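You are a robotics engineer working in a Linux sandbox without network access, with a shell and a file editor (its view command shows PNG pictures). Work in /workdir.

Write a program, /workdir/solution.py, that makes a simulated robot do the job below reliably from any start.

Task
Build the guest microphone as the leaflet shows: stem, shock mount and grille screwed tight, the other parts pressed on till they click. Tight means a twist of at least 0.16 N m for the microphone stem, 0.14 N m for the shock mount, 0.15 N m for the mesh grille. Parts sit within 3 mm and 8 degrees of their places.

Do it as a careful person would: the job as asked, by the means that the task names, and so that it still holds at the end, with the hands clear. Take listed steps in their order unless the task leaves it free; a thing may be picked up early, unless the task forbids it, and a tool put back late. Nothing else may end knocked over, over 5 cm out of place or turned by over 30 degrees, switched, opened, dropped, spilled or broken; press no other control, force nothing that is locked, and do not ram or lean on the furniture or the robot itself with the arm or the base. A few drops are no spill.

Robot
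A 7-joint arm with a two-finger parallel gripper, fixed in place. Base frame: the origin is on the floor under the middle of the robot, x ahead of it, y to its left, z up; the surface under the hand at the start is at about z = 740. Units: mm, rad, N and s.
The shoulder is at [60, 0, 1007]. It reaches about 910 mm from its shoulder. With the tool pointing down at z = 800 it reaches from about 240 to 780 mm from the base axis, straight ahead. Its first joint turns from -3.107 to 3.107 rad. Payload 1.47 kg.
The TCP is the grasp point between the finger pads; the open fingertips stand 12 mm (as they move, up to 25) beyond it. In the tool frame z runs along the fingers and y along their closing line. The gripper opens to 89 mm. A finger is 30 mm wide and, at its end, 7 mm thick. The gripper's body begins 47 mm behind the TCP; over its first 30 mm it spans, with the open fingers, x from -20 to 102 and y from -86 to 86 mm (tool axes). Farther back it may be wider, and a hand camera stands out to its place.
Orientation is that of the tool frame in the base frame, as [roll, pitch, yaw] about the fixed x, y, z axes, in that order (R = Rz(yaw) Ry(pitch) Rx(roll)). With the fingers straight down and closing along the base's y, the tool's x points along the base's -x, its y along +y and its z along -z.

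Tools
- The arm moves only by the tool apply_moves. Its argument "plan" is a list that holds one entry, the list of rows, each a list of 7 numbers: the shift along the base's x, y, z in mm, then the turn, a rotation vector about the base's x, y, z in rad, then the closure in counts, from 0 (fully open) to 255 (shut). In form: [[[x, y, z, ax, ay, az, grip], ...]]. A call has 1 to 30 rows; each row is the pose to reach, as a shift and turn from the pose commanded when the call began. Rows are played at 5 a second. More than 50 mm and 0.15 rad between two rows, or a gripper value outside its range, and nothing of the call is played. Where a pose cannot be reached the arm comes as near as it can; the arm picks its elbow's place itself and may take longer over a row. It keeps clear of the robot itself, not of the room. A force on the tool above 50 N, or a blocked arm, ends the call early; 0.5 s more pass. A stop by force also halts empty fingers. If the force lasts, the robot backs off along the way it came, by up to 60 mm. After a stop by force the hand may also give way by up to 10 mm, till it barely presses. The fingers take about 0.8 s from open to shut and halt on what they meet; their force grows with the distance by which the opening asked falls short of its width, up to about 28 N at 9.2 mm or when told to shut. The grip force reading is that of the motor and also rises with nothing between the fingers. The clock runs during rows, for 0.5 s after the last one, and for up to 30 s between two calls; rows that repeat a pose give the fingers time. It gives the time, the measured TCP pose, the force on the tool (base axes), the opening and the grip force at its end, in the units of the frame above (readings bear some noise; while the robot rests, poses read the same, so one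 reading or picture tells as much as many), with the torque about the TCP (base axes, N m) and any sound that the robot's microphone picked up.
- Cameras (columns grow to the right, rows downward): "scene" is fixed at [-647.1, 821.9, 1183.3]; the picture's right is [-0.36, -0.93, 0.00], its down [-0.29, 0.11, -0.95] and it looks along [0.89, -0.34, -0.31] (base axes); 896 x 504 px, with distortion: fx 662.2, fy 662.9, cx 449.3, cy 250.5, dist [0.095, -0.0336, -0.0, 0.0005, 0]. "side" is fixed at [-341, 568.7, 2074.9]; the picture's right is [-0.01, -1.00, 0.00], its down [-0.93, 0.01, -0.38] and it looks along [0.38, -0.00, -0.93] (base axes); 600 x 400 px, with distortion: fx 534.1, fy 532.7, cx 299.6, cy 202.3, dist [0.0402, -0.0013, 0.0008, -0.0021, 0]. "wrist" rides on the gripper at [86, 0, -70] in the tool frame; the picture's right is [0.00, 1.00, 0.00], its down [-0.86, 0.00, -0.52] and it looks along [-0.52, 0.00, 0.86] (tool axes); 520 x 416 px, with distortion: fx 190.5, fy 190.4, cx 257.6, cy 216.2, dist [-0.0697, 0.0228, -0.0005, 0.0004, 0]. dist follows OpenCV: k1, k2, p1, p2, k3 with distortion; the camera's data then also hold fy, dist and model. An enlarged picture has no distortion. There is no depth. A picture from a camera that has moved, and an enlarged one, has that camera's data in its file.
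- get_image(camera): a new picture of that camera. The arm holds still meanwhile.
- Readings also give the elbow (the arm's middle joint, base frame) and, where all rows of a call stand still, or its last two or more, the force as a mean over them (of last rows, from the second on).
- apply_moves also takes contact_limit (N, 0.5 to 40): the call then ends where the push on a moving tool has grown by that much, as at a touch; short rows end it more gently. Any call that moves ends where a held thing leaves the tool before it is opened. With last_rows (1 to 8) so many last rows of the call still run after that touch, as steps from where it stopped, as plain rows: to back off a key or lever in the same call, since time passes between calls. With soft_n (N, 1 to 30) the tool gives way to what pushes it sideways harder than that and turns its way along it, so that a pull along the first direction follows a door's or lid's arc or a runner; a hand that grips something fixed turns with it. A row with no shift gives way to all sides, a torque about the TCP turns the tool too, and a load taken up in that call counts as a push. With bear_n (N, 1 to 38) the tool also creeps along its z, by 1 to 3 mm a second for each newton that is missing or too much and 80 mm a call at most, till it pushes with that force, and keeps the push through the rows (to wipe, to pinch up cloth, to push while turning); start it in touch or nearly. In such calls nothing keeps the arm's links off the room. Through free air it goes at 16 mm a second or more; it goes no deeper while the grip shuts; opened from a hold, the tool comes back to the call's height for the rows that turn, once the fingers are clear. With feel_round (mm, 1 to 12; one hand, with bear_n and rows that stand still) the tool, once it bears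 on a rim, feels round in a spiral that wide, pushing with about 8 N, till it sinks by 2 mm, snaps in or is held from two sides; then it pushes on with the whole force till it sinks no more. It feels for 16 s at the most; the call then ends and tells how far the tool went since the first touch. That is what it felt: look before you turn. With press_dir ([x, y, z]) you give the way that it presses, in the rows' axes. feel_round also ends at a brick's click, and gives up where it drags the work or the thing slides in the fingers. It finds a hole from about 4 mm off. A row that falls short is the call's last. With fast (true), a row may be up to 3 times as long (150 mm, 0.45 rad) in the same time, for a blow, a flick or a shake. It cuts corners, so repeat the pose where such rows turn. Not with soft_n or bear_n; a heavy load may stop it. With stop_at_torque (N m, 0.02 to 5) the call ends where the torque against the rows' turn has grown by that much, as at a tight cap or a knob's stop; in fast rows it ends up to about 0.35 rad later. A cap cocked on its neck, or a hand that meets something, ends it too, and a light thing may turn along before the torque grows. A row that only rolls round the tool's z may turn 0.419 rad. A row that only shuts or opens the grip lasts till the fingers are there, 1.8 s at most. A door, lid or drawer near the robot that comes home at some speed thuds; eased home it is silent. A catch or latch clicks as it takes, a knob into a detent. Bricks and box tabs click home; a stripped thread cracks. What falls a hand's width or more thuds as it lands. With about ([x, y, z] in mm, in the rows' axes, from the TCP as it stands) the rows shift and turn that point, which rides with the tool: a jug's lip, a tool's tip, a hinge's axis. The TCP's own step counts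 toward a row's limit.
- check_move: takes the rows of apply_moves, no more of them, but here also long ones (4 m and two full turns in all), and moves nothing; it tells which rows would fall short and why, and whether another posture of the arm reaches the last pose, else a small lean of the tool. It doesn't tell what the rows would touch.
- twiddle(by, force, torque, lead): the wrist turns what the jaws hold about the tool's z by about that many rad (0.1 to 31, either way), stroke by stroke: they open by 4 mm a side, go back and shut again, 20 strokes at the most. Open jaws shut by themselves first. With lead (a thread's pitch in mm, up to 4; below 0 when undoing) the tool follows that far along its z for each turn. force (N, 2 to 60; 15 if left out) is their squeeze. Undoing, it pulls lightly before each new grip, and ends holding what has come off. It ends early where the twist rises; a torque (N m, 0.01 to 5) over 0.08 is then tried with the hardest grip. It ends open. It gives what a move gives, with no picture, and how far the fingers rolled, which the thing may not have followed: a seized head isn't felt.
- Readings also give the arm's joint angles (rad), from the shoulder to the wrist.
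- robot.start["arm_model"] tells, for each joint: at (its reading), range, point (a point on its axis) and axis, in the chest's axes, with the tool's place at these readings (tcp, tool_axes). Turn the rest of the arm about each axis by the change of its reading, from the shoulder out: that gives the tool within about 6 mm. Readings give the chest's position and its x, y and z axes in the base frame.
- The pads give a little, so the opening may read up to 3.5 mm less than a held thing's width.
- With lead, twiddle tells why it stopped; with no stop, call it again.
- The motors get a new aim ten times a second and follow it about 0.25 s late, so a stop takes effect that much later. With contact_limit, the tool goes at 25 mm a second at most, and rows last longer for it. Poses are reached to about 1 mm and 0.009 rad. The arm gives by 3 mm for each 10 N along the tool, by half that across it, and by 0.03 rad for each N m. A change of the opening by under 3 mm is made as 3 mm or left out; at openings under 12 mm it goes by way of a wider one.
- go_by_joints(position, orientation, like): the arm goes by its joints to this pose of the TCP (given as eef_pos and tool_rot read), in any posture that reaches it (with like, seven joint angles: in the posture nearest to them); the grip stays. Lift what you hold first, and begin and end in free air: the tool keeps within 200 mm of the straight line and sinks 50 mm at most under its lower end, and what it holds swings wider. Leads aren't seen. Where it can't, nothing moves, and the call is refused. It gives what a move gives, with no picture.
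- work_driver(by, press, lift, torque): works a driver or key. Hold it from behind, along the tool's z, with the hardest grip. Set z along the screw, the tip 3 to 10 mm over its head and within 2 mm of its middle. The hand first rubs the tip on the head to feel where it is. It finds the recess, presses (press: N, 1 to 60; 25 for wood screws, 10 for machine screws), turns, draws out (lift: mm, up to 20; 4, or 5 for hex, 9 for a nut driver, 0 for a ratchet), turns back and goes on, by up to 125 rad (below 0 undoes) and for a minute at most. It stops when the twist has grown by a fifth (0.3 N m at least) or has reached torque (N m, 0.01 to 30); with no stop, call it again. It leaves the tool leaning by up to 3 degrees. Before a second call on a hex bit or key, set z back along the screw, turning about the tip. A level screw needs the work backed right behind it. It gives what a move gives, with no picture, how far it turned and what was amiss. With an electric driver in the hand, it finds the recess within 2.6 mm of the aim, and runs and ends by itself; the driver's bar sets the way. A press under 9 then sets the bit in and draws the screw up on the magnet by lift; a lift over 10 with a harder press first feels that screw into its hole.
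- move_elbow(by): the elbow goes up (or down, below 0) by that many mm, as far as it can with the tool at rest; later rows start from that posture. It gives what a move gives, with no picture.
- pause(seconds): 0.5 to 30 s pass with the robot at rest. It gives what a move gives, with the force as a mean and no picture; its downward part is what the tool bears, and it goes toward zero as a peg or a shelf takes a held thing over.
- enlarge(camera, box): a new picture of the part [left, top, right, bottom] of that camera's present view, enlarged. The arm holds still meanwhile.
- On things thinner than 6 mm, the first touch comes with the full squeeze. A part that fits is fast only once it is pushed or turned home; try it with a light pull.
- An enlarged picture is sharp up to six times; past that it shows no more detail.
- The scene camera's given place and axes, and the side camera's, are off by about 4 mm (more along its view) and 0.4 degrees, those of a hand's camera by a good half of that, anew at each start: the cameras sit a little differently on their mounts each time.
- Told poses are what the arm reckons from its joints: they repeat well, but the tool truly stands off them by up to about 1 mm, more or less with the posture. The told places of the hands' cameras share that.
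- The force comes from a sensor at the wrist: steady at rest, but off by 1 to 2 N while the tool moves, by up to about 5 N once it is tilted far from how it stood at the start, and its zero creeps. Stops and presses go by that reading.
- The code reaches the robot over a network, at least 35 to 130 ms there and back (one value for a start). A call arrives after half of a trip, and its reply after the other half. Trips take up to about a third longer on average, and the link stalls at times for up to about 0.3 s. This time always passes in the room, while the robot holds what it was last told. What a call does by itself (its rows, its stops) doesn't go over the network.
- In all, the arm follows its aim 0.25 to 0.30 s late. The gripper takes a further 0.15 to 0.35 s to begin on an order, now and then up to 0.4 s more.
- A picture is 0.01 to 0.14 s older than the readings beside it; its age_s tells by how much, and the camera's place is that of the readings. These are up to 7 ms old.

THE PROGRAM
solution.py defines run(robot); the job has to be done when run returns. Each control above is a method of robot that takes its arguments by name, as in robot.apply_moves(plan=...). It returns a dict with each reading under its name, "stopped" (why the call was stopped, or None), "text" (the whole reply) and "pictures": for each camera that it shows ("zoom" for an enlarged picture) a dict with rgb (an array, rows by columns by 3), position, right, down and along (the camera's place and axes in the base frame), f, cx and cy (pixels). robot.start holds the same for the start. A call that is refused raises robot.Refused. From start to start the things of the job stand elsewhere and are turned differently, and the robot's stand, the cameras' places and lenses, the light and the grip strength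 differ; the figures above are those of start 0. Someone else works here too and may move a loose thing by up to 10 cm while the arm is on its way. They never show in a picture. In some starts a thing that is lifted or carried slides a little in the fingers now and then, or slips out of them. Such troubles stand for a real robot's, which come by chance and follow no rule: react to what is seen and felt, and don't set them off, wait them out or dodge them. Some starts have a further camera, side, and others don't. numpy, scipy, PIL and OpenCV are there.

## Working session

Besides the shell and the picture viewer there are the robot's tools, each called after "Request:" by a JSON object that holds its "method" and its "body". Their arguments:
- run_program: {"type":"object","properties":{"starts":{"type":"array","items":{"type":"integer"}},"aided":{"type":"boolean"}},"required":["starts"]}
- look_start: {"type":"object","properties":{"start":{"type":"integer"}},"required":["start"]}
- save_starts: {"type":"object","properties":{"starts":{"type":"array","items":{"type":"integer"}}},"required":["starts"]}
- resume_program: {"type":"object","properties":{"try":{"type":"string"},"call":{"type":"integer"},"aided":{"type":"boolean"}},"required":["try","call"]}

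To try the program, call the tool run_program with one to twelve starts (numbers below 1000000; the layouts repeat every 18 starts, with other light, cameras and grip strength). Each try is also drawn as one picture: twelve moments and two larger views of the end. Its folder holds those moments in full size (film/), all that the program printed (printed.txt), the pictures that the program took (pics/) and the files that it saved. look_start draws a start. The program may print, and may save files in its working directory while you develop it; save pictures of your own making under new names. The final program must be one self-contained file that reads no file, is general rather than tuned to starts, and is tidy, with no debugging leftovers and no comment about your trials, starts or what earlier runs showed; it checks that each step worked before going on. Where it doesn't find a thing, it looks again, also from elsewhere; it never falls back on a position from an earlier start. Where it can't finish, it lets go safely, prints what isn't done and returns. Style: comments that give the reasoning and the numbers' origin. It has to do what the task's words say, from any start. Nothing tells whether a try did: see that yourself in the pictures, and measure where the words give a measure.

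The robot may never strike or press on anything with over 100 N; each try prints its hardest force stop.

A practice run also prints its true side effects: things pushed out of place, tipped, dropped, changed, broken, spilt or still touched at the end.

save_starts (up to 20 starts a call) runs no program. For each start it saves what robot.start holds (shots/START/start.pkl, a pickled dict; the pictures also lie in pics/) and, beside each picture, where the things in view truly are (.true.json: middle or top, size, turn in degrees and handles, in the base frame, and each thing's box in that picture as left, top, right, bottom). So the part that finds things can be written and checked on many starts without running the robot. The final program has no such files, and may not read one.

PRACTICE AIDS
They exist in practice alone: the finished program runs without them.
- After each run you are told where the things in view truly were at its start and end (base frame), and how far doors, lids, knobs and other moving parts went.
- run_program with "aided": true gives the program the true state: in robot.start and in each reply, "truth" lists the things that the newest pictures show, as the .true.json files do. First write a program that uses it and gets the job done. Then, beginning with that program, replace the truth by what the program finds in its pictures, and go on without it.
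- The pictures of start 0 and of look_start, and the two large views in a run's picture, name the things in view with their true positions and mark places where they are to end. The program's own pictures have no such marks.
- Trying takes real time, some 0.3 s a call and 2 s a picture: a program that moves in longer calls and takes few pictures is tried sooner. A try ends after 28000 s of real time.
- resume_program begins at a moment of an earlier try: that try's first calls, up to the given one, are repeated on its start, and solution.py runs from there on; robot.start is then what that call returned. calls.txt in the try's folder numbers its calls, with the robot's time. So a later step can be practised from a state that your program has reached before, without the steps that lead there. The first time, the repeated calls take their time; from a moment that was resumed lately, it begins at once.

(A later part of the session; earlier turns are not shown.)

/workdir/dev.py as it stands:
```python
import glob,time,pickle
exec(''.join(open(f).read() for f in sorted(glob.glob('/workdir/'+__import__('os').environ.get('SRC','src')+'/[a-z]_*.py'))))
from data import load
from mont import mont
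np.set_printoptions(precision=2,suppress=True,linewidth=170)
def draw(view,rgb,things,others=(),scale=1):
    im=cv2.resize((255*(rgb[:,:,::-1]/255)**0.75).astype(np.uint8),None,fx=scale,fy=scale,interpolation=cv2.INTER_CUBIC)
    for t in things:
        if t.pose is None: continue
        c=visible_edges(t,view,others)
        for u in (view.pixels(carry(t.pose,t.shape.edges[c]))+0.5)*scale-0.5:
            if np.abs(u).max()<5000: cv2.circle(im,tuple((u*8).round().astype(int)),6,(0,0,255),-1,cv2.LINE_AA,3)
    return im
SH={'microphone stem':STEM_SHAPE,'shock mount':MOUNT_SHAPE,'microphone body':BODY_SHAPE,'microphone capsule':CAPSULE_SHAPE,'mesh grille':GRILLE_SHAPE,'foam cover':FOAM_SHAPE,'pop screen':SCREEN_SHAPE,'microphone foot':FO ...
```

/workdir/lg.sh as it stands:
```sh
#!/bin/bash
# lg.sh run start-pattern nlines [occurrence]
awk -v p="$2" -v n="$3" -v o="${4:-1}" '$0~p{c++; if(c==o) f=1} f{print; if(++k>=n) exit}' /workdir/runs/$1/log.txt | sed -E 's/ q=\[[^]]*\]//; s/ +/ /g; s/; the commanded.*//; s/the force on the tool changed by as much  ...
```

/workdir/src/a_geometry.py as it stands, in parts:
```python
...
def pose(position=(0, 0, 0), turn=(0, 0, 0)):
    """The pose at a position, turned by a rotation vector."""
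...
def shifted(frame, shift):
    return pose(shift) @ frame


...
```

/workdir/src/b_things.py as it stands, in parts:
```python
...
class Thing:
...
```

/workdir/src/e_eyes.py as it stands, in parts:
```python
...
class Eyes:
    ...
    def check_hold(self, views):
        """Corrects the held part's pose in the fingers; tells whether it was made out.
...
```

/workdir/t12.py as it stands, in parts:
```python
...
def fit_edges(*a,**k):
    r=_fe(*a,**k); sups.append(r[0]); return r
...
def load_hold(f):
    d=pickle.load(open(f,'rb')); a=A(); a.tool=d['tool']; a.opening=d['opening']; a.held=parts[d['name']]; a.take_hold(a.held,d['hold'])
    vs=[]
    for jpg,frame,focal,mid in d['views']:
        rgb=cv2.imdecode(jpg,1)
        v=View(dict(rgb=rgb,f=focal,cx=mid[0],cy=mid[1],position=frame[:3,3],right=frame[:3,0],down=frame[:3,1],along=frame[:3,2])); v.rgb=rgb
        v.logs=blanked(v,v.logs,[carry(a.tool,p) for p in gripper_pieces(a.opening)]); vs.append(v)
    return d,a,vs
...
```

Request:
{"method": "run_program", "body": {"starts": [45,37,42,44,46,48], "aided": true}}

```text
start 45: the program ran to its end; ended at 684 s after 459 calls; force stops 0; side effects: none; picture: runs/028_start45/film.png
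truly, at the start (base frame, mm): microphone stem middle [163.0, 629.0, 759.0], turned 32.0 degrees; shock mount middle [229.0, 709.0, 766.0], turned 174.0 degrees; microphone body middle [324.0, 396.0, 767.0], turned 15.0 degrees; microphone capsule middle [232.0, 294.0, 751.0], turned -44.0 degrees; mesh grille middle [494.0, 392.0, 769.0], turned 177.0 degrees; foam cover middle [350.0, 223.0, 775.0], turned 102.0 degrees; pop screen middle [110.0, 704.0, 857.0], turned -45.0 degrees
truly, at the end (base frame, mm): microphone stem middle [292.0, 507.0, 799.0], turned -146.0 degrees; shock mount middle [292.0, 507.0, 846.0], turned 101.0 degrees; microphone body middle [292.0, 507.0, 890.0], turned -30.0 degrees; microphone capsule middle [292.0, 507.0, 940.0], turned -169.0 degrees; mesh grille middle [292.0, 507.0, 945.0], turned -143.0 degrees; foam cover middle [292.0, 507.0, 954.0], turned 137.0 degrees; pop screen middle [239.0, 561.0, 876.0], turned -45.0 degrees; microphone foot middle [273.0, 527.0, 763.0], turned -45.0 degrees; green work board middle [244.0, 499.0, 751.0], turned -45.0 degrees; guest microphone leaflet middle [517.0, 729.0, 873.0], turned -62.0 degrees
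The microphone is built.

start 37: the program ran to its end; ended at 930 s after 601 calls; force stops 0; side effects: none; picture: runs/028_start37/film.png
truly, at the start (base frame, mm): microphone stem middle [95.0, 605.0, 759.0], turned -97.0 degrees; shock mount middle [216.0, 805.0, 762.0], turned -169.0 degrees; microphone body middle [225.0, 340.0, 767.0], turned -137.0 degrees; microphone capsule middle [293.0, 631.0, 757.0], turned -70.0 degrees; mesh grille middle [487.0, 320.0, 768.0], turned -61.0 degrees; foam cover middle [469.0, 476.0, 773.0], turned 163.0 degrees; pop screen middle [110.0, 704.0, 857.0], turned -45.0 degrees
truly, at the end (base frame, mm): microphone stem middle [292.0, 506.0, 799.0], turned -41.0 degrees; shock mount middle [292.0, 506.0, 846.0], turned -125.0 degrees; microphone body middle [292.0, 506.0, 890.0], turned -41.0 degrees; microphone capsule middle [292.0, 506.0, 940.0], turned -81.0 degrees; mesh grille middle [292.0, 506.0, 945.0], turned -9.0 degrees; foam cover middle [292.0, 506.0, 954.0], turned 171.0 degrees; pop screen middle [238.0, 561.0, 876.0], turned -45.0 degrees; microphone foot middle [272.0, 526.0, 763.0], turned -46.0 degrees; green work board middle [244.0, 499.0, 751.0], turned -45.0 degrees; guest microphone leaflet middle [535.0, 676.0, 873.0], turned -55.0 degrees
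microphone body: it has shifted in the fingers
microphone body: it did not go on
foam cover: it is not to be seen on its place
foam cover: the pads no longer feel it
foam cover: it is caught on something
The microphone is built.

start 42: the program ran to its end; ended at 901 s after 624 calls; force stops 0; side effects: none; picture: runs/028_start42/film.png
truly, at the start (base frame, mm): microphone stem middle [29.0, 629.0, 759.0], turned 0.0 degrees; shock mount middle [-70.0, 603.0, 768.0], turned 49.0 degrees; microphone body middle [79.0, 493.0, 767.0], turned 46.0 degrees; microphone capsule middle [173.0, 413.0, 757.0], turned 169.0 degrees; mesh grille middle [432.0, 387.0, 769.0], turned -43.0 degrees; foam cover middle [329.0, 250.0, 775.0], turned 24.0 degrees; pop screen middle [39.0, 704.0, 857.0], turned -45.0 degrees; green work board middle [173.0, 499.0, 751.0], turned -45.0 degrees; microphone foot middle [202.0, 527.0, 763.0], turned -45.0 degrees
truly, at the end (base frame, mm): microphone stem middle [222.0, 505.0, 799.0], turned -11.0 degrees; shock mount middle [222.0, 505.0, 846.0], turned 34.0 degrees; microphone body middle [222.0, 505.0, 890.0], turned -15.0 degrees; microphone capsule middle [222.0, 505.0, 940.0], turned 169.0 degrees; mesh grille middle [222.0, 505.0, 945.0], turned -33.0 degrees; foam cover middle [222.0, 505.0, 954.0], turned 39.0 degrees; pop screen middle [169.0, 560.0, 876.0], turned -46.0 degrees; microphone foot middle [202.0, 525.0, 763.0], turned -46.0 degrees; green work board middle [174.0, 498.0, 751.0], turned -45.0 degrees; guest microphone leaflet middle [416.0, 730.0, 873.0], turned -55.0 degrees
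microphone stem: it slipped out of the fingers
shock mount: the fingers closed to 0 mm instead of on it
The microphone is built.

start 44: the program ran to its end; ended at 724 s after 484 calls; force stops 0; side effects: none; picture: runs/028_start44/film.png
truly, at the start (base frame, mm): microphone stem middle [115.0, 496.0, 759.0], turned -102.0 degrees; shock mount middle [185.0, 664.0, 768.0], turned 77.0 degrees; microphone body middle [231.0, 288.0, 767.0], turned 93.0 degrees; microphone capsule middle [194.0, 329.0, 757.0], turned -86.0 degrees; mesh grille middle [425.0, 409.0, 769.0], turned -110.0 degrees; foam cover middle [334.0, 217.0, 775.0], turned 41.0 degrees; pop screen middle [74.0, 668.0, 857.0], turned -45.0 degrees; green work board middle [209.0, 463.0, 751.0], turned -45.0 degrees; microphone foot middle [237.0, 491.0, 763.0], turned -45.0 degrees
truly, at the end (base frame, mm): microphone stem middle [257.0, 471.0, 799.0], turned 1.0 degrees; shock mount middle [257.0, 471.0, 846.0], turned 81.0 degrees; microphone body middle [257.0, 471.0, 890.0], turned -58.0 degrees; microphone capsule middle [257.0, 471.0, 940.0], turned -87.0 degrees; mesh grille middle [257.0, 471.0, 945.0], turned -90.0 degrees; foam cover middle [257.0, 471.0, 954.0], turned 62.0 degrees; pop screen middle [205.0, 526.0, 876.0], turned -46.0 degrees; microphone foot middle [238.0, 491.0, 763.0], turned -47.0 degrees; green work board middle [208.0, 463.0, 751.0], turned -45.0 degrees; guest microphone leaflet middle [467.0, 710.0, 873.0], turned -32.0 degrees
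foam cover: the pads no longer feel it
foam cover: it does not sit in the fingers as it was taken
The microphone is built.

start 46: the program ran to its end; ended at 688 s after 454 calls; force stops 0; side effects: none; picture: runs/028_start46/film.png
truly, at the start (base frame, mm): microphone stem middle [97.0, 563.0, 759.0], turned 114.0 degrees; shock mount middle [-9.0, 609.0, 768.0], turned -39.0 degrees; microphone body middle [392.0, 436.0, 767.0], turned -5.0 degrees; microphone capsule middle [123.0, 417.0, 757.0], turned 109.0 degrees; mesh grille middle [461.0, 264.0, 763.0], turned -180.0 degrees; foam cover middle [277.0, 229.0, 775.0], turned -56.0 degrees; pop screen middle [74.0, 668.0, 857.0], turned -45.0 degrees; microphone foot middle [237.0, 491.0, 763.0], turned -45.0 degrees; green work board middle [209.0, 463.0, 751.0], turned -45.0 degrees; guest microphone leaflet middle [383.0, 700.0, 873.0], turned -37.0 degrees
truly, at the end (base frame, mm): microphone stem middle [257.0, 471.0, 799.0], turned -42.0 degrees; shock mount middle [257.0, 471.0, 846.0], turned -69.0 degrees; microphone body middle [257.0, 471.0, 890.0], turned -33.0 degrees; microphone capsule middle [257.0, 471.0, 940.0], turned 96.0 degrees; mesh grille middle [257.0, 471.0, 945.0], turned -139.0 degrees; foam cover middle [257.0, 471.0, 954.0], turned -14.0 degrees; pop screen middle [204.0, 525.0, 876.0], turned -46.0 degrees; microphone foot middle [238.0, 491.0, 763.0], turned -46.0 degrees; green work board middle [209.0, 463.0, 751.0], turned -45.0 degrees; guest microphone leaflet middle [383.0, 700.0, 873.0], turned -37.0 degrees
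The microphone is built.

start 48: the program ran to its end; ended at 692 s after 441 calls; force stops 0; side effects: none; picture: runs/028_start48/film.png
truly, at the start (base frame, mm): microphone stem middle [89.0, 588.0, 759.0], turned 74.0 degrees; shock mount middle [192.0, 658.0, 768.0], turned 91.0 degrees; microphone body middle [309.0, 368.0, 767.0], turned 144.0 degrees; microphone capsule middle [173.0, 440.0, 757.0], turned -60.0 degrees; mesh grille middle [450.0, 334.0, 769.0], turned 7.0 degrees; foam cover middle [354.0, 281.0, 775.0], turned -67.0 degrees; pop screen middle [110.0, 704.0, 857.0], turned -45.0 degrees
truly, at the end (base frame, mm): microphone stem middle [293.0, 507.0, 799.0], turned -169.0 degrees; shock mount middle [293.0, 507.0, 846.0], turned 89.0 degrees; microphone body middle [293.0, 507.0, 890.0], turned -35.0 degrees; microphone capsule middle [293.0, 507.0, 940.0], turned -74.0 degrees; mesh grille middle [293.0, 507.0, 945.0], turned 49.0 degrees; foam cover middle [293.0, 507.0, 954.0], turned -29.0 degrees; pop screen middle [239.0, 561.0, 876.0], turned -45.0 degrees; microphone foot middle [273.0, 527.0, 763.0], turned -45.0 degrees; green work board middle [244.0, 499.0, 751.0], turned -45.0 degrees; guest microphone leaflet middle [521.0, 726.0, 873.0], turned -47.0 degrees
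foam cover: the pads no longer feel it
The microphone is built.
```

```bash
cd /workdir; grep -h END runs/028_*/log.txt; ./lg.sh 028_start48 "^pick foam" 48
```

```text
END calls=601 real=790 cpu=124
END calls=624 real=726 cpu=101
END calls=484 real=647 cpu=85
END calls=459 real=597 cpu=73
END calls=454 real=556 cpu=58
END calls=441 real=589 cpu=54
pick foam cover cpu=47
approach foam cover cpu=47
 #367 t=591.7 n=1 [0 0 0 0 0 0 42.98] -> [209.1, 275.9, 854.0] w=73.9 F=[-0.5, 0.1, 0.3] Mz=-0.03 
 #369 t=594.4 n=9 [146.82 5.85 12.16 -0.16 0.43 -0.61 42.98] -> [355.8, 282.0, 865.8] w=74.4 F=[-0.2, 0.2, 0.0] Mz=0.01 
 approach slant=0 lean=0 hold=[0 0 51.23]
 check True 0.66 pic 370 foam cover c=[356.1 281 773.6] tilt=0.3 err=[1.1 0 -1.4] true tilt=0
 #371 t=595.8 n=3 [0.58 -0.54 -9.65 0 0 0 42.98] -> [357.1, 281.3, 856.7] w=74.4 F=[-0.3, 0.1, 0.2] Mz=0.0 
 #372 t=598.6 n=3 [-0.91 -0.11 -54.55 0 0 0 42.98] {'contact_limit': 3.5} -> [355.9, 281.3, 801.8] w=73.9 F=[-0.4, 0.0, 0.2] Mz=0.01 
 #373 t=599.9 n=3 [0.27 -0.14 -5.65 0 0 0 42.98] {'contact_limit': 3.5} -> [355.5, 281.2, 796.3] w=74.4 F=[-0.4, 0.0, 0.1] Mz=0.0 
 #374 t=601.4 n=1 [0 0 0 0 0 0 111.74] -> [355.5, 281.2, 796.7] w=51.2 F=[-0.6, 0.0, 0.2] Mz=0.0 
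 #375 t=603.6 n=4 [0 0 6 0 0 0 111.74] {'contact_limit': 6} -> [356.0, 281.2, 802.6] w=57.9 F=[-0.4, -0.1, 0.1] Mz=0.0 
 #376 t=604.3 n=2 [-0.5 0 34.1 0 0 0 111.74] {'contact_limit': 8} -> [356.0, 281.3, 805.9] w=52.5 F=[-0.4, -0.1, 0.0] Mz=0.0 stopped in row 1: the held thing left the tool
SETBACK in pick: the pads no longer feel it
SETBACK in advance: the pads no longer feel it
back_off cpu=48
 hold True H0=0.38 H1=0.68 pic 377 moved [-1.09 -0.27 8.87 0.02 -0.52 0 ] foam cover c=[355.9 281.5 773.9] tilt=0.6 err=[0.9 0.5 -3.1] true tilt=0 tool err [0.8 -0.6 3.1]
 #378 t=606.8 n=4 [0 0 6 0 0 0 111.74] {'contact_limit': 6} -> [356.0, 281.0, 811.6] w=49.9 F=[-0.5, 0.0, 0.1] Mz=0.0 
 #379 t=608.8 n=2 [0 0.3 34.3 0 0 0 111.74] {'contact_limit': 8} -> [356.2, 281.3, 846.9] w=49.9 F=[-0.3, -0.1, 0.3] Mz=0.0 
advance foam cover cpu=49
insert foam cover cpu=49
 #381 t=612.2 n=12 [-63.09 225.01 226.76 0 -0.01 0.48 111.74] -> [292.8, 506.6, 1073.2] w=49.9 F=[-0.7, -0.1, 0.2] Mz=0.0 
 hold True H0=0.66 H1=0.67 pic 382 moved [0.47 -0.08 0.41 0.02 -0.01 -0.01] foam cover c=[293.3 507.2 1040.8] tilt=0.1 err=[1.3 1.2 -2.2] true tilt=1 tool err [1.6 -0.6 2.2]
 check True 0.68 pic 384 foot c=[272.4 526.5 763 ] tilt=0.0 err=[-0.6 -0.5 0 ] true tilt=0 yaw=-45.5/-45.0
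 check True 0.47 pic 382 mesh grille c=[293.5 507.4 944.5] tilt=0.0 err=[0.5 0.4 -0.5] true tilt=0
 #385 t=614.2 n=3 [0.17 0.28 -32.13 0 0 0 111.74] -> [293.2, 506.9, 1040.8] w=49.9 F=[-0.5, -0.3, 0.2] Mz=0.0 
 hold True H0=0.62 H1=0.63 pic 386 moved [0.16 0.06 0.15 0 -0.02 0 ] foam cover c=[293.8 507.4 1008.2] tilt=0.2 err=[0.8 1.4 -2.8] true tilt=1 tool err [1.3 -1 2.8]
 check True 0.45 pic 386 mesh grille c=[293.8 507.9 944.5] tilt=0.0 err=[0.8 0.9 -0.5] true tilt=0
 #388 t=616.0 n=3 [-0.14 0.41 -8.59 0 0 0 111.74] -> [293.3, 506.7, 1032.7] w=49.9 F=[-0.4, 0.1, 0.1] Mz=0.0 
 #389 t=617.2 n=3 [-0.24 0.61 -0.49 0 0.01 -0.01 111.74] -> [292.5, 508.0, 1031.5] w=49.9 F=[-0.4, -0.2, 0.1] Mz=0.0 
 #390 t=619.7 n=17 [0.56 -0.69 -16.29 0 0 0 111.74] {'contact_limit': 2.5} -> [293.4, 507.9, 1026.1] w=49.9 F=[-0.5, 0.0, 0.9] Mz=0.0 stopped in row 9: TOUCH
 TRUTH foam cover [293.0, 507.0, 996.0] -> [293.0, 508.0, 966.0] tilt 2 at #391
 #391 t=620.9 n=1 [0 0 0 0 0 0 60.17] -> [293.4, 507.9, 1026.0] w=68.0 F=[-0.4, 0.0, 0.2] Mz=0.0 
 TRUTH foam cover [293.0, 508.0, 966.0] -> [293.0, 508.0, 955.0] tilt 0 at #392
 #392 t=622.4 n=4 [-0.89 -0.4 69.99 0 0 0 60.17] -> [292.5, 507.1, 1096.6] w=68.0 F=[-0.3, -0.3, 0.1] Mz=0.0 
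 inserted over_seat=2.0
press foam cover cpu=49
 #393 t=624.1 n=1 [0 0 0 0 0 0 255.] -> [292.7, 507.0, 1096.5] w=0.0 F=[-0.3, -0.3, 0.0] Mz=0.0 
 #395 t=625.5 n=3 [1.09 0.86 -17.74 -0.01 0.01 0.01 255 ] -> [293.4, 508.0, 1078.3] w=0.0 F=[-0.3, -0.2, -0.1] Mz=0.0 
 check True 0.83 pic 396 foam cover c=[294.4 507.9 954 ] tilt=0.2 err=[1.4 -0.1 -1 ] true tilt=0
 #397 t=628.9 n=4 [0.95 -0.1 -63.54 0 0 0 255 ] {'contact_limit': 3.5} -> [294.3, 508.0, 1014.9] w=0.0 F=[-0.4, 0.0, -0.5] Mz=0.0 
 #398 t=631.1 n=8 [0.05 -0.1 -11.96 0 0 0 255 ] {'contact_limit': 3.5} -> [294.3, 508.1, 1007.6] w=0.0 F=[-0.3, -0.3, 0.8] Mz=0.0 stopped in row 8: TOUCH
 #399 t=633.2 n=7 [0 0 0 0 0 0 255.] {'bear_n': 6, 'soft_n': 1} -> [294.7, 508.7, 1006.5] w=0.0 F=[-0.6, -1.3, 6.0] Mz=0.05 snap 
 #400 t=635.9 n=10 [0 0 4.5 0 0 0 255 ] {'contact_limit': 3.0} -> [294.5, 507.8, 1006.7] w=0.0 F=[-0.1, 0.2, 0.3] Mz=0.01 
 #401 t=637.3 n=4 [0 0 70 0 0 0 255.] -> [294.5, 507.6, 1076.5] w=0.0 F=[-0.4, -0.2, -0.2] Mz=0.0 
 check True 0.81 pic 402 foam cover c=[294 508.1 952.8] tilt=0.2 err=[1 1.1 -1.2] true tilt=0
advance pop screen cpu=50
inspect pop screen cpu=50
 #404 t=639.6 n=6 [-141.75 87.41 -29.74 0 0 0.13 255 ] -> [151.8, 595.4, 1047.8] w=0.0 F=[-0.5, -0.1, 0.1] Mz=0.01 
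```

```bash
cd /workdir; ./lg.sh 028_start44 "^pick foam" 400 | grep -v "^ spot\|^ =" | head -70
```

```text
pick foam cover cpu=49
approach foam cover cpu=49
 #351 t=541.2 n=1 [0 0 0 0 0 0 42.98] -> [251.6, 178.4, 888.2] w=73.7 F=[-0.3, -0.8, 0.1] Mz=0.0 
 #353 t=542.7 n=4 [82.15 41.45 -22.24 -0.02 0.01 0.12 42.98] -> [334.5, 219.4, 864.8] w=73.7 F=[-0.3, -0.6, 0.0] Mz=0.01 
 approach slant=0 lean=1 hold=[0 0 51.23]
 check True 0.43 pic 354 foam cover c=[333.5 218 773.4] tilt=1.3 err=[-0.5 1 -1.6] true tilt=0
 #355 t=544.0 n=3 [-0.83 0.38 -8.84 0 -0.01 0 42.98] -> [333.6, 220.7, 857.1] w=73.7 F=[0.0, -0.9, 0.0] Mz=0.0 
 #356 t=546.8 n=3 [-0.02 -2.12 -55.13 0 0 0 42.98] {'contact_limit': 3.5} -> [332.7, 218.0, 801.5] w=73.7 F=[0.2, -0.4, 0.1] Mz=0.0 
 #357 t=548.0 n=3 [0.87 0.45 -5.53 0 0 0 42.98] {'contact_limit': 3.5} -> [334.0, 219.1, 796.3] w=73.7 F=[-0.1, -0.3, 0.3] Mz=0.0 
 #358 t=549.4 n=1 [0 0 0 0 0 0 111.74] -> [334.1, 219.0, 796.6] w=50.3 F=[-0.2, -0.3, 1.2] Mz=0.0 
 #359 t=550.8 n=4 [0 0 6 0 0 0 111.74] {'contact_limit': 6} -> [333.8, 218.5, 802.4] w=50.3 F=[-0.2, -0.6, -0.1] Mz=0.0 
 #360 t=552.9 n=2 [0.3 0.5 34.2 0 0 0 111.74] {'contact_limit': 8} -> [334.1, 218.8, 836.7] w=49.5 F=[0.0, -0.5, 0.0] Mz=0.0 stopped in row 2: the held thing left the tool
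SETBACK in pick: the pads no longer feel it
SETBACK in advance: the pads no longer feel it
back_off cpu=49
 hold True H0=0.03 H1=0.46 pic 361 moved [11.92 -0.14 8.83 0 3.69 0 ] foam cover c=[332.8 227.6 804.4] tilt=2.5 err=[-2.2 11.6 29.4] true tilt=0 tool err [11.3 -0.9 -29.6]
 #362 t=555.4 n=4 [0 0 6 0 0 0 111.74] {'contact_limit': 6} -> [333.7, 218.5, 842.4] w=49.5 F=[-0.5, -0.6, 0.0] Mz=0.0 
 #363 t=557.3 n=2 [0.4 0.3 34.3 0 0 0 111.74] {'contact_limit': 8} -> [334.4, 218.9, 877.7] w=49.5 F=[0.2, -0.5, -0.1] Mz=-0.01 
advance foam cover cpu=50
insert foam cover cpu=51
 #365 t=560.5 n=12 [-72.77 246.51 196.58 -0.04 -0.02 0.63 111.74] -> [261.2, 465.5, 1074.1] w=49.5 F=[0.0, -0.4, 0.0] Mz=0.0 
 hold False H0=0.10 H1=0.27 pic 366 moved [0 0 0 0 0 0.] foam cover c=[255.9 470.9 1041.5] tilt=0.1 err=[-79.1 254.9 266.5] true tilt=0 tool err [223.6 116.4 -280.6]
SETBACK in insert: it does not sit in the fingers as it was taken
SETBACK in advance: it does not sit in the fingers as it was taken
back_off cpu=53
 hold False H0=0.13 H1=0.27 pic 368 moved [0 0 0 0 0 0.] foam cover c=[255.9 470.9 1041.5] tilt=0.1 err=[-79.1 254.9 266.5] true tilt=0 tool err [223.6 116.4 -280.6]
 #369 t=564.8 n=1 [0 0 0 0 0 0 78.79] -> [261.4, 465.1, 1073.8] w=61.6 F=[0.2, -0.5, 0.1] Mz=0.0 
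 #370 t=567.1 n=3 [-1.79 2.02 44.92 0 0 0 78.79] {'contact_limit': 10} -> [259.9, 467.8, 1118.5] w=61.6 F=[-0.6, -0.8, 0.3] Mz=0.0 
advance foam cover cpu=54
inspect foam cover cpu=54
 #372 t=568.8 n=4 [-14.62 21.02 29.37 0.05 0.03 -0.23 78.79] -> [245.1, 488.4, 1147.6] w=61.6 F=[-0.7, -0.5, -0.1] Mz=0.0 
 #375 t=571.0 n=7 [92.47 -56.36 7.17 0.01 0.01 -0.52 78.79] -> [338.3, 432.2, 1154.7] w=61.6 F=[0.0, -0.4, 0.1] Mz=0.01 
 #378 t=574.3 n=12 [-79.46 -28.26 3.11 0.24 -0.4 1.03 78.79] -> [258.3, 403.6, 1157.9] w=61.6 F=[-0.5, -0.6, -0.5] Mz=-0.01 
 on_seat False [0.13 0.13 0.12 0.12 0.1 0.07 0.14 0.12 0.13 0.11 0.11 0.12]
 inspect False 0.11 foam cover c=[255.9 470.9 1041.5] tilt=0.1 err=[-79.1 254.9 266.5] true tilt=0
survey cpu=56
 #381 t=579.7 n=14 [-213.38 136.53 -97.9 0.02 0.41 -1.27 78.79] -> [44.7, 540.4, 1060.1] w=61.6 F=[-0.4, -0.2, -0.2] Mz=0.0 
 #385 t=581.7 n=6 [120.49 -120.41 -0.1 0 0 0 78.79] -> [165.5, 419.6, 1060.1] w=61.6 F=[-0.2, -0.2, 0.1] Mz=0.0 
 #389 t=583.9 n=7 [-0.31 0.39 -0.1 0.36 -0.35 -0.01 78.79] -> [165.0, 420.6, 1060.4] w=61.6 F=[-0.2, -0.6, -1.0] Mz=0.03 
 #393 t=586.1 n=7 [120.47 -120.75 -0.4 -0.36 0.35 0 78.79] -> [285.8, 299.3, 1059.4] w=61.6 F=[-0.3, -0.4, 0.0] Mz=0.0 
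 correction [0.29 -1.53 -0.42 -9.04 0.24 4.35]
inspect foam cover cpu=78
 #397 t=609.7 n=7 [58.84 -65.18 -178.14 -0.12 0.16 -0.24 78.79] -> [344.1, 234.0, 881.5] w=61.6 F=[-0.1, -0.9, 0.4] Mz=0.0 
 #400 t=611.9 n=7 [-2.48 -108.2 6.66 0 0 -0.52 78.79] -> [342.1, 126.0, 888.4] w=61.6 F=[0.0, -0.4, 0.0] Mz=0.0 
 #403 t=614.9 n=11 [-89.84 51.2 -0.11 0 0 1.05 78.79] -> [252.1, 177.4, 888.0] w=61.6 F=[-0.1, -0.7, 0.2] Mz=0.0 
 inspect True 1.17 foam cover c=[334.3 216.8 773.1] tilt=1.2 err=[-0.7 0.8 -1.9] true tilt=0
pick foam cover cpu=79
approach foam cover cpu=79
 #405 t=617.2 n=1 [0 0 0 0 0 0 42.98] -> [252.3, 177.4, 888.1] w=73.7 F=[0.0, -0.8, 0.2] Mz=0.01 
 #407 t=618.7 n=4 [82.45 41.34 -22.42 -0.02 0 -0.04 42.98] -> [334.8, 218.3, 866.0] w=73.7 F=[-0.4, -0.8, 0.3] Mz=0.0 
 approach slant=0 lean=1 hold=[0 0 51.23]
 check True 0.47 pic 408 foam cover c=[334.2 216.9 773.1] tilt=1.3 err=[-0.8 0.9 -1.9] true tilt=0
 #409 t=620.0 n=3 [-0.16 0.38 -10.33 0 0 0 42.98] -> [334.8, 218.9, 855.3] w=73.7 F=[-0.1, -0.6, 0.3] Mz=0.01 
 #410 t=622.7 n=3 [-0.44 -1.38 -53.62 0 0 0 42.98] {'contact_limit': 3.5} -> [334.2, 217.4, 801.5] w=73.7 F=[-0.1, -0.3, 0.3] Mz=0.01 
 #411 t=623.9 n=3 [0.13 -0.01 -5.81 0 0 -0.01 42.98] {'contact_limit': 3.5} -> [334.2, 217.7, 796.4] w=73.7 F=[-0.1, -0.6, 0.3] Mz=0.01 
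 #412 t=625.3 n=1 [0 0 0 0 0 0 111.74] -> [334.5, 217.7, 797.0] w=50.3 F=[-0.5, -0.6, 2.2] Mz=0.01 
 #413 t=626.7 n=4 [0 0 6 0 0 0 111.74] {'contact_limit': 6} -> [333.5, 217.4, 802.2] w=50.3 F=[-0.4, -0.5, 0.0] Mz=0.0 
 #414 t=628.7 n=2 [1 0.3 34.8 0 0 0 111.74] {'contact_limit': 8} -> [335.3, 217.9, 837.1] w=50.7 F=[-0.2, -0.3, -0.2] Mz=0.0 
insert foam cover cpu=79
 #416 t=632.1 n=13 [-79.03 253.17 228.46 0.02 0 0.4 111.74] -> [255.9, 471.1, 1065.8] w=50.3 F=[-0.3, -0.5, 0.5] Mz=0.0 
 hold True H0=0.56 H1=0.61 pic 417 moved [0.25 -0.28 0.23 0.02 0.01 -0.01] foam cover c=[255.8 471.1 1041.7] tilt=0.4 err=[-0.2 1.1 -1.3] true tilt=1 tool err [1.1 0.2 1.3]
 check True 0.71 pic 419 foot c=[237.1 490.3 763 ] tilt=0.0 err=[-0.9 -0.7 0 ] true tilt=0 yaw=-46.9/-47.0
 check True 0.47 pic 417 mesh grille c=[256.1 471 944.5] tilt=0.0 err=[-0.9 0 -0.5] true tilt=0
 #420 t=633.9 n=3 [0.44 0.01 -33.01 0 0.01 0 111.74] -> [256.4, 471.1, 1032.5] w=50.3 F=[0.0, -0.3, 0.3] Mz=0.0 
 hold True H0=0.49 H1=0.50 pic 421 moved [-0.16 -0.23 -0.15 0.01 0.01 -0.01] foam cover c=[255.9 470.8 1008.5] tilt=0.2 err=[-1.1 0.8 -1.5] true tilt=1 tool err [1.1 -0.7 1.5]
 check True 0.35 pic 421 mesh grille c=[256.2 471 944.5] tilt=0.0 err=[-0.8 0 -0.5] true tilt=0
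 #423 t=635.5 n=3 [0.18 0.32 -8.86 0 0 0 111.74] -> [256.6, 471.5, 1023.7] w=50.3 F=[-0.3, -0.1, -0.1] Mz=0.01 
 #424 t=636.7 n=3 [-0.02 -0.08 -0.06 0 0 0.01 111.74] -> [256.7, 471.5, 1023.6] w=50.3 F=[-0.5, -0.1, 0.2] Mz=0.01 
 #425 t=639.1 n=17 [-0.12 -0.08 -16.96 0 0 0 111.74] {'contact_limit': 2.5} -> [256.7, 471.8, 1017.6] w=50.3 F=[-0.3, -0.9, 1.0] Mz=0.02 stopped in row 9: TOUCH
 TRUTH foam cover [257.0, 471.0, 996.0] -> [257.0, 471.0, 955.0] tilt 0 at #426
```

```bash
cd /workdir; for s in 37 42 44 45 46 48; do echo "== $s"; grep "^  hold" runs/028_start$s/log.txt | sed -E 's/ +/ /g; s/\[ /[/g; s/microphone //' | awk '{ if (match($0,/moved \[[^]]*\]/)) { m=substr($0,RSTART+7,RLENGTH-8); split(m,a," "); if (a[1]^2+a[3]^2>4 || a[5]^2>2) print substr($0,1,175) } }'; done; ./lg.sh 028_start37 "^pick microphone body" 62 | grep -v "^ spot\|^ ="
```

```text
== 37
 hold True H0=0.25 H1=0.73 pic 220 moved [11.84 0.01 25.35 -0.02 13.13 -0.02] body c=[284.1 523.3 958.9] tilt=13.1 err=[-4.9 8.3 -2.1] true tilt=1 tool err [2.2 -1.3 9.5]
 hold True H0=0.69 H1=0.73 pic 242 moved [-1.62 -0.07 -1.47 -0.01 -0.03 -0.01] body c=[383.6 354.8 862.6] tilt=0.2 err=[-2.4 5.8 -4.4] true tilt=6 tool err [0.5 -0.3 7.6]
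 hold True H0=0.61 H1=0.68 pic 489 moved [1.94 -0.24 1.81 0.03 -0. -0.01] foam cover c=[286.6 503.7 982.9] tilt=14.1 err=[-2.4 -0.3 -3.1] true tilt=8 tool err [-3. -0.6 2.5]
== 42
 hold True H0=0.57 H1=0.67 pic 210 moved [-2.41 0.09 -1.39 0.02 -3.02 0.05] stem c=[222.5 506.4 821. ] tilt=2.9 err=[0.5 -0.6 1. ] true tilt=3 tool err [0.6 -0.5 -0.9]
== 44
 hold True H0=0.03 H1=0.46 pic 361 moved [11.92 -0.14 8.83 -0. 3.69 -0. ] foam cover c=[332.8 227.6 804.4] tilt=2.5 err=[-2.2 11.6 29.4] true tilt=0 tool err [11.3 -0.9 -29.6]
== 45
== 46
== 48
 hold True H0=0.38 H1=0.68 pic 377 moved [-1.09 -0.27 8.87 0.02 -0.52 -0. ] foam cover c=[355.9 281.5 773.9] tilt=0.6 err=[0.9 0.5 -3.1] true tilt=0 tool err [0.8 -0.6 3.1]
pick body cpu=45
approach body cpu=45
 #206 t=360.1 n=1 [0 0 0 0 0 0 88.82] -> [311.1, 304.2, 894.8] w=58.1 F=[0.1, 0.2, 0.2] Mz=0.0 
 #208 t=365.2 n=22 [-56.56 3.87 -52.77 -0.19 0.51 -2.33 88.82] -> [254.6, 308.2, 842.4] w=58.1 F=[0.2, -0.2, -0.3] Mz=0.0 
 #209 t=366.1 n=1 [-0.32 -0.18 -0.77 0 0.01 -0.02 88.82] -> [254.6, 308.0, 841.3] w=58.1 F=[0.2, -0.4, 0.3] Mz=0.0 
 approach slant=65 lean=25 hold=[-52.57 0 36.19]
 check True 0.55 pic 210 body c=[223.9 340.1 767.3] tilt=89.9 err=[-1.1 0.1 0.3] true tilt=90
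 #211 t=367.5 n=3 [-3.05 2.32 -8.97 0 0 0 88.82] -> [250.8, 310.3, 832.7] w=58.1 F=[0.2, 0.1, 0.1] Mz=0.01 
 #212 t=370.2 n=3 [-14.69 16.67 -49.36 0 0 -0.01 88.82] {'contact_limit': 3.5} -> [236.1, 327.0, 783.3] w=58.1 F=[0.0, 0.0, 0.2] Mz=0.01 
 #213 t=371.5 n=3 [-1.71 1.82 -5.41 0 0 0 88.82] {'contact_limit': 3.5} -> [234.4, 328.9, 777.6] w=58.1 F=[0.0, 0.1, 0.1] Mz=0.01 
 #214 t=373.8 n=1 [0 0 0 0 0 0 255.] -> [234.5, 328.8, 777.7] w=41.7 F=[0.0, 0.0, 0.3] Mz=0.01 
 #215 t=375.2 n=4 [0 0 6 0 0 0 255.] {'contact_limit': 6} -> [235.0, 329.0, 783.1] w=41.7 F=[-0.2, 0.2, -2.5] Mz=0.0 
 #216 t=377.2 n=2 [-0.5 -0.2 34.6 0 0 0 255 ] {'contact_limit': 8} -> [233.7, 328.8, 818.1] w=41.7 F=[0.3, 0.3, -2.3] Mz=0.02 
insert body cpu=46
 #218 t=383.4 n=26 [41.97 140.91 136.46 1.09 -1.22 1.74 255 ] -> [276.5, 469.6, 954.3] w=41.7 F=[0.2, -0.3, -2.8] Mz=0.0 
 #219 t=385.2 n=6 [18.27 28.25 21.72 0.32 -0.4 0.2 255 ] -> [294.7, 497.9, 975.8] w=41.7 F=[-0.2, -0.4, -2.7] Mz=-0.04 
 hold True H0=0.25 H1=0.73 pic 220 moved [11.84 0.01 25.35 -0.02 13.13 -0.02] body c=[284.1 523.3 958.9] tilt=13.1 err=[-4.9 8.3 -2.1] true tilt=1 tool err [2.2 -1.3 9.5]
 check True 0.43 pic 222 foot c=[270.7 526.9 763 ] tilt=0.0 err=[-1.3 -0.1 0 ] true tilt=0 yaw=-45.0/-45.0
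 check True 0.58 pic 220 shock mount c=[290.7 507.2 846 ] tilt=0.0 err=[-1.3 0.2 0 ] true tilt=0
SETBACK in insert: it has shifted in the fingers
SETBACK in advance: it has shifted in the fingers
back_off cpu=49
 #223 t=390.4 n=4 [0 0 6 0 0 0 255.] {'contact_limit': 6} -> [293.9, 498.5, 982.3] w=41.7 F=[-0.1, -0.3, -2.6] Mz=-0.02 
 #224 t=392.4 n=2 [0.8 -0.6 33.5 0 0 0 255 ] {'contact_limit': 8} -> [295.2, 497.4, 1015.9] w=41.7 F=[0.1, -0.3, -2.7] Mz=0.0 
advance body cpu=49
insert body cpu=49
 #226 t=394.1 n=4 [4.31 -11.39 -32.75 -0.21 -0.09 0 255 ] -> [299.2, 486.5, 983.3] w=41.7 F=[0.1, -0.1, -2.5] Mz=0.0 
 hold True H0=0.73 H1=0.74 pic 227 moved [-0.33 0.19 -0.26 0.05 0.17 0.06] body c=[290.8 507.4 960.7] tilt=0.5 err=[-4.2 8.4 -3.3] true tilt=11 tool err [3.2 -0.7 9.4]
 check True 0.49 pic 229 foot c=[270.5 527 763 ] tilt=0.0 err=[-1.5 0 0 ] true tilt=0 yaw=-45.0/-45.0
 check False 0.17 pic 227 shock mount c=[290.3 507.2 846 ] tilt=0.0 err=[-1.7 0.2 0 ] true tilt=0
 #230 t=396.1 n=3 [-0.57 -0.08 -32.99 -0.01 0 0 255 ] -> [298.3, 486.0, 949.2] w=41.7 F=[-0.1, 0.3, -2.3] Mz=-0.01 
 hold True H0=0.71 H1=0.72 pic 231 moved [0.3 0.14 0.31 0.04 0.19 0.05] body c=[290 507 926.4] tilt=0.2 err=[-5 8 -3.6] true tilt=12 tool err [3 -1.5 9.5]
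 check False 0.18 pic 231 shock mount c=[290.3 507.2 846 ] tilt=0.0 err=[-1.7 0.2 0 ] true tilt=0
 #233 t=397.8 n=3 [0.2 0.17 -7.86 0 0 0 255 ] -> [299.0, 486.4, 942.3] w=41.7 F=[0.0, 0.2, -2.5] Mz=0.02 
 #234 t=399.0 n=3 [-0.5 -0.23 -0.96 0.01 0 0 255 ] -> [299.0, 486.4, 941.8] w=41.7 F=[-0.1, 0.0, -2.6] Mz=0.01 
 #235 t=400.8 n=23 [-0.5 -0.23 -33.46 0 0 0.01 255 ] {'contact_limit': 3.5} -> [299.0, 486.1, 935.2] w=41.7 F=[0.0, 0.1, -0.5] Mz=-0.01 stopped in row 6: TOUCH
 #236 t=418.1 n=3 [0 0 0 0 0 0 255.] {'bear_n': 8, 'feel_round': 4} -> [298.4, 486.6, 934.5] w=41.7 F=[3.0, -1.5, 5.9] Mz=0.04 
 #237 t=420.7 n=10 [0 0 6 0 0 0 255.] {'contact_limit': 4.0} -> [294.7, 487.5, 935.2] w=41.7 F=[1.1, 0.1, -1.8] Mz=0.06 
SETBACK in insert: it did not go on
SETBACK in advance: it did not go on
back_off cpu=50
 #238 t=422.1 n=4 [0 0 6 0 0 0 255.] {'contact_limit': 6} -> [295.1, 487.4, 941.5] w=41.7 F=[0.2, -0.1, -2.7] Mz=0.01 
 #239 t=424.1 n=2 [-0.4 0.1 33.7 0 0 0 255 ] {'contact_limit': 8} -> [294.5, 487.3, 975.6] w=41.7 F=[-0.1, 0.0, -2.5] Mz=-0.02 
advance body cpu=50
park body cpu=50
 #241 t=426.8 n=9 [95.96 -151.81 -89.26 0 0 -0.05 255 ] -> [390.2, 335.5, 885.8] w=41.7 F=[0.2, 0.1, -2.1] Mz=0.04 
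 hold True H0=0.69 H1=0.73 pic 242 moved [-1.62 -0.07 -1.47 -0.01 -0.03 -0.01] body c=[383.6 354.8 862.6] tilt=0.2 err=[-2.4 5.8 -4.4] true tilt=6 tool err [0.5 -0.3 7.6]
 #243 t=428.3 n=3 [-0.4 2.01 -9.12 0 0 0 255 ] -> [389.9, 338.5, 877.2] w=41.7 F=[0.0, -0.3, -2.5] Mz=0.0 
 #244 t=431.1 n=3 [-0.1 -0.99 -52.52 0 0 0 255 ] {'contact_limit': 3.5} -> [390.1, 336.3, 824.4] w=41.7 F=[0.3, 0.0, -2.2] Mz=0.03 
 #245 t=433.7 n=10 [-0.3 1.21 -13.72 0 -0.01 0 255 ] {'contact_limit': 3.5} -> [390.0, 337.2, 814.4] w=41.7 F=[0.1, -0.5, -0.4] Mz=0.03 stopped in row 10: TOUCH
 #246 t=434.9 n=1 [0 0 0 0 0 0 106.01] -> [389.4, 338.2, 814.6] w=51.9 F=[0.0, -0.3, 0.3] Mz=-0.02 
 #247 t=436.4 n=4 [19.23 -51.21 43.68 0 0 0 106.01] -> [408.7, 285.9, 858.5] w=51.9 F=[0.1, -0.2, -0.4] Mz=0.02 
advance body cpu=51
survey cpu=51
 #249 t=441.0 n=19 [-330.25 289.33 201.5 -0.73 -0.11 -0.66 106.01] -> [78.2, 576.4, 1059.1] w=51.9 F=[0.2, 0.0, -0.1] Mz=0.0 
 #253 t=443.2 n=6 [120.74 -121.09 0.9 0 0 0 106.01] -> [199.4, 454.1, 1059.7] w=51.9 F=[0.1, -0.3, 0.2] Mz=0.01 
 #257 t=445.6 n=7 [-0.46 1.21 0.3 0.35 -0.36 0 106.01] -> [198.5, 455.6, 1061.0] w=51.9 F=[0.4, -0.6, -0.1] Mz=0.06 
 #261 t=448.4 n=7 [120.94 -120.21 -1 -0.35 0.36 0 106.01] -> [319.0, 336.1, 1060.2] w=51.9 F=[-0.4, 0.1, 0.3] Mz=-0.02 
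```

```bash
cd /workdir; cat > t13.py <<'E'
from t12 import *
f=sys.argv[1]; d,a,vs=load_hold(f); p=a.held; tr=d['truth']
ims=[]
def show(P):
    t=Thing(p.name,p.shape,pose=P)
    return np.hstack([draw(v,v.rgb,[t]) for v in vs])
P=p.pose.copy(); t=Thing(p.name,p.shape,pose=shifted(P,np.array(tr['centre'])-p.centre))
print('true',fit_edges(t,vs,(2,2,2,.004,.004,.004))[0],(t.centre-tr['centre'])@a.tool[:3,:3]); ims.append(show(t.pose))
for sw in range(-20,21,4):
    c=t.centre; u=Thing(p.name,p.shape,pose=pose(c,a.tool[:3,1]*np.radians(sw))@pose(-c)@t.pose)
    fit_edges(u,vs,(4,4,4,.002,.002,.002),reaches=(8,6,5,4,3,2))
    print(sw,round(fit_edges(u,vs,(2,2,2,.002,.002,.002))[0],2),((u.centre-tr['centre'])@a.tool[:3,:3]).round(1))
e=Eyes.__new__(Eyes); e.arm=a; e.check_hold(vs); ims.append(show(p.pose))
cv2.imwrite('v1.jpg',np.vstack(ims))
E
python t13.py runs/028_start37/o/0220_hold.pkl
```

```text
true 0.570301807907655 [-0.57 -1.33  2.3 ]
-20 0.3 [-9.2 -1.6  7.3]
-16 0.32 [-7.3 -1.6  4.5]
-12 0.33 [-5.1 -1.7  3.1]
-8 0.42 [-3.4 -1.2  1.2]
-4 0.53 [-1.4 -1.4 -0.7]
0 0.57 [-0.8 -1.3  2.5]
4 0.48 [ 5.5 -1.2 -5.3]
8 0.42 [  9.9  -1.3 -10.9]
12 0.61 [ 6.1 -1.3  0.4]
16 0.27 [-2.9  2.   1.7]
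20 0.26 [-1.6 -2.8  4.1]
```

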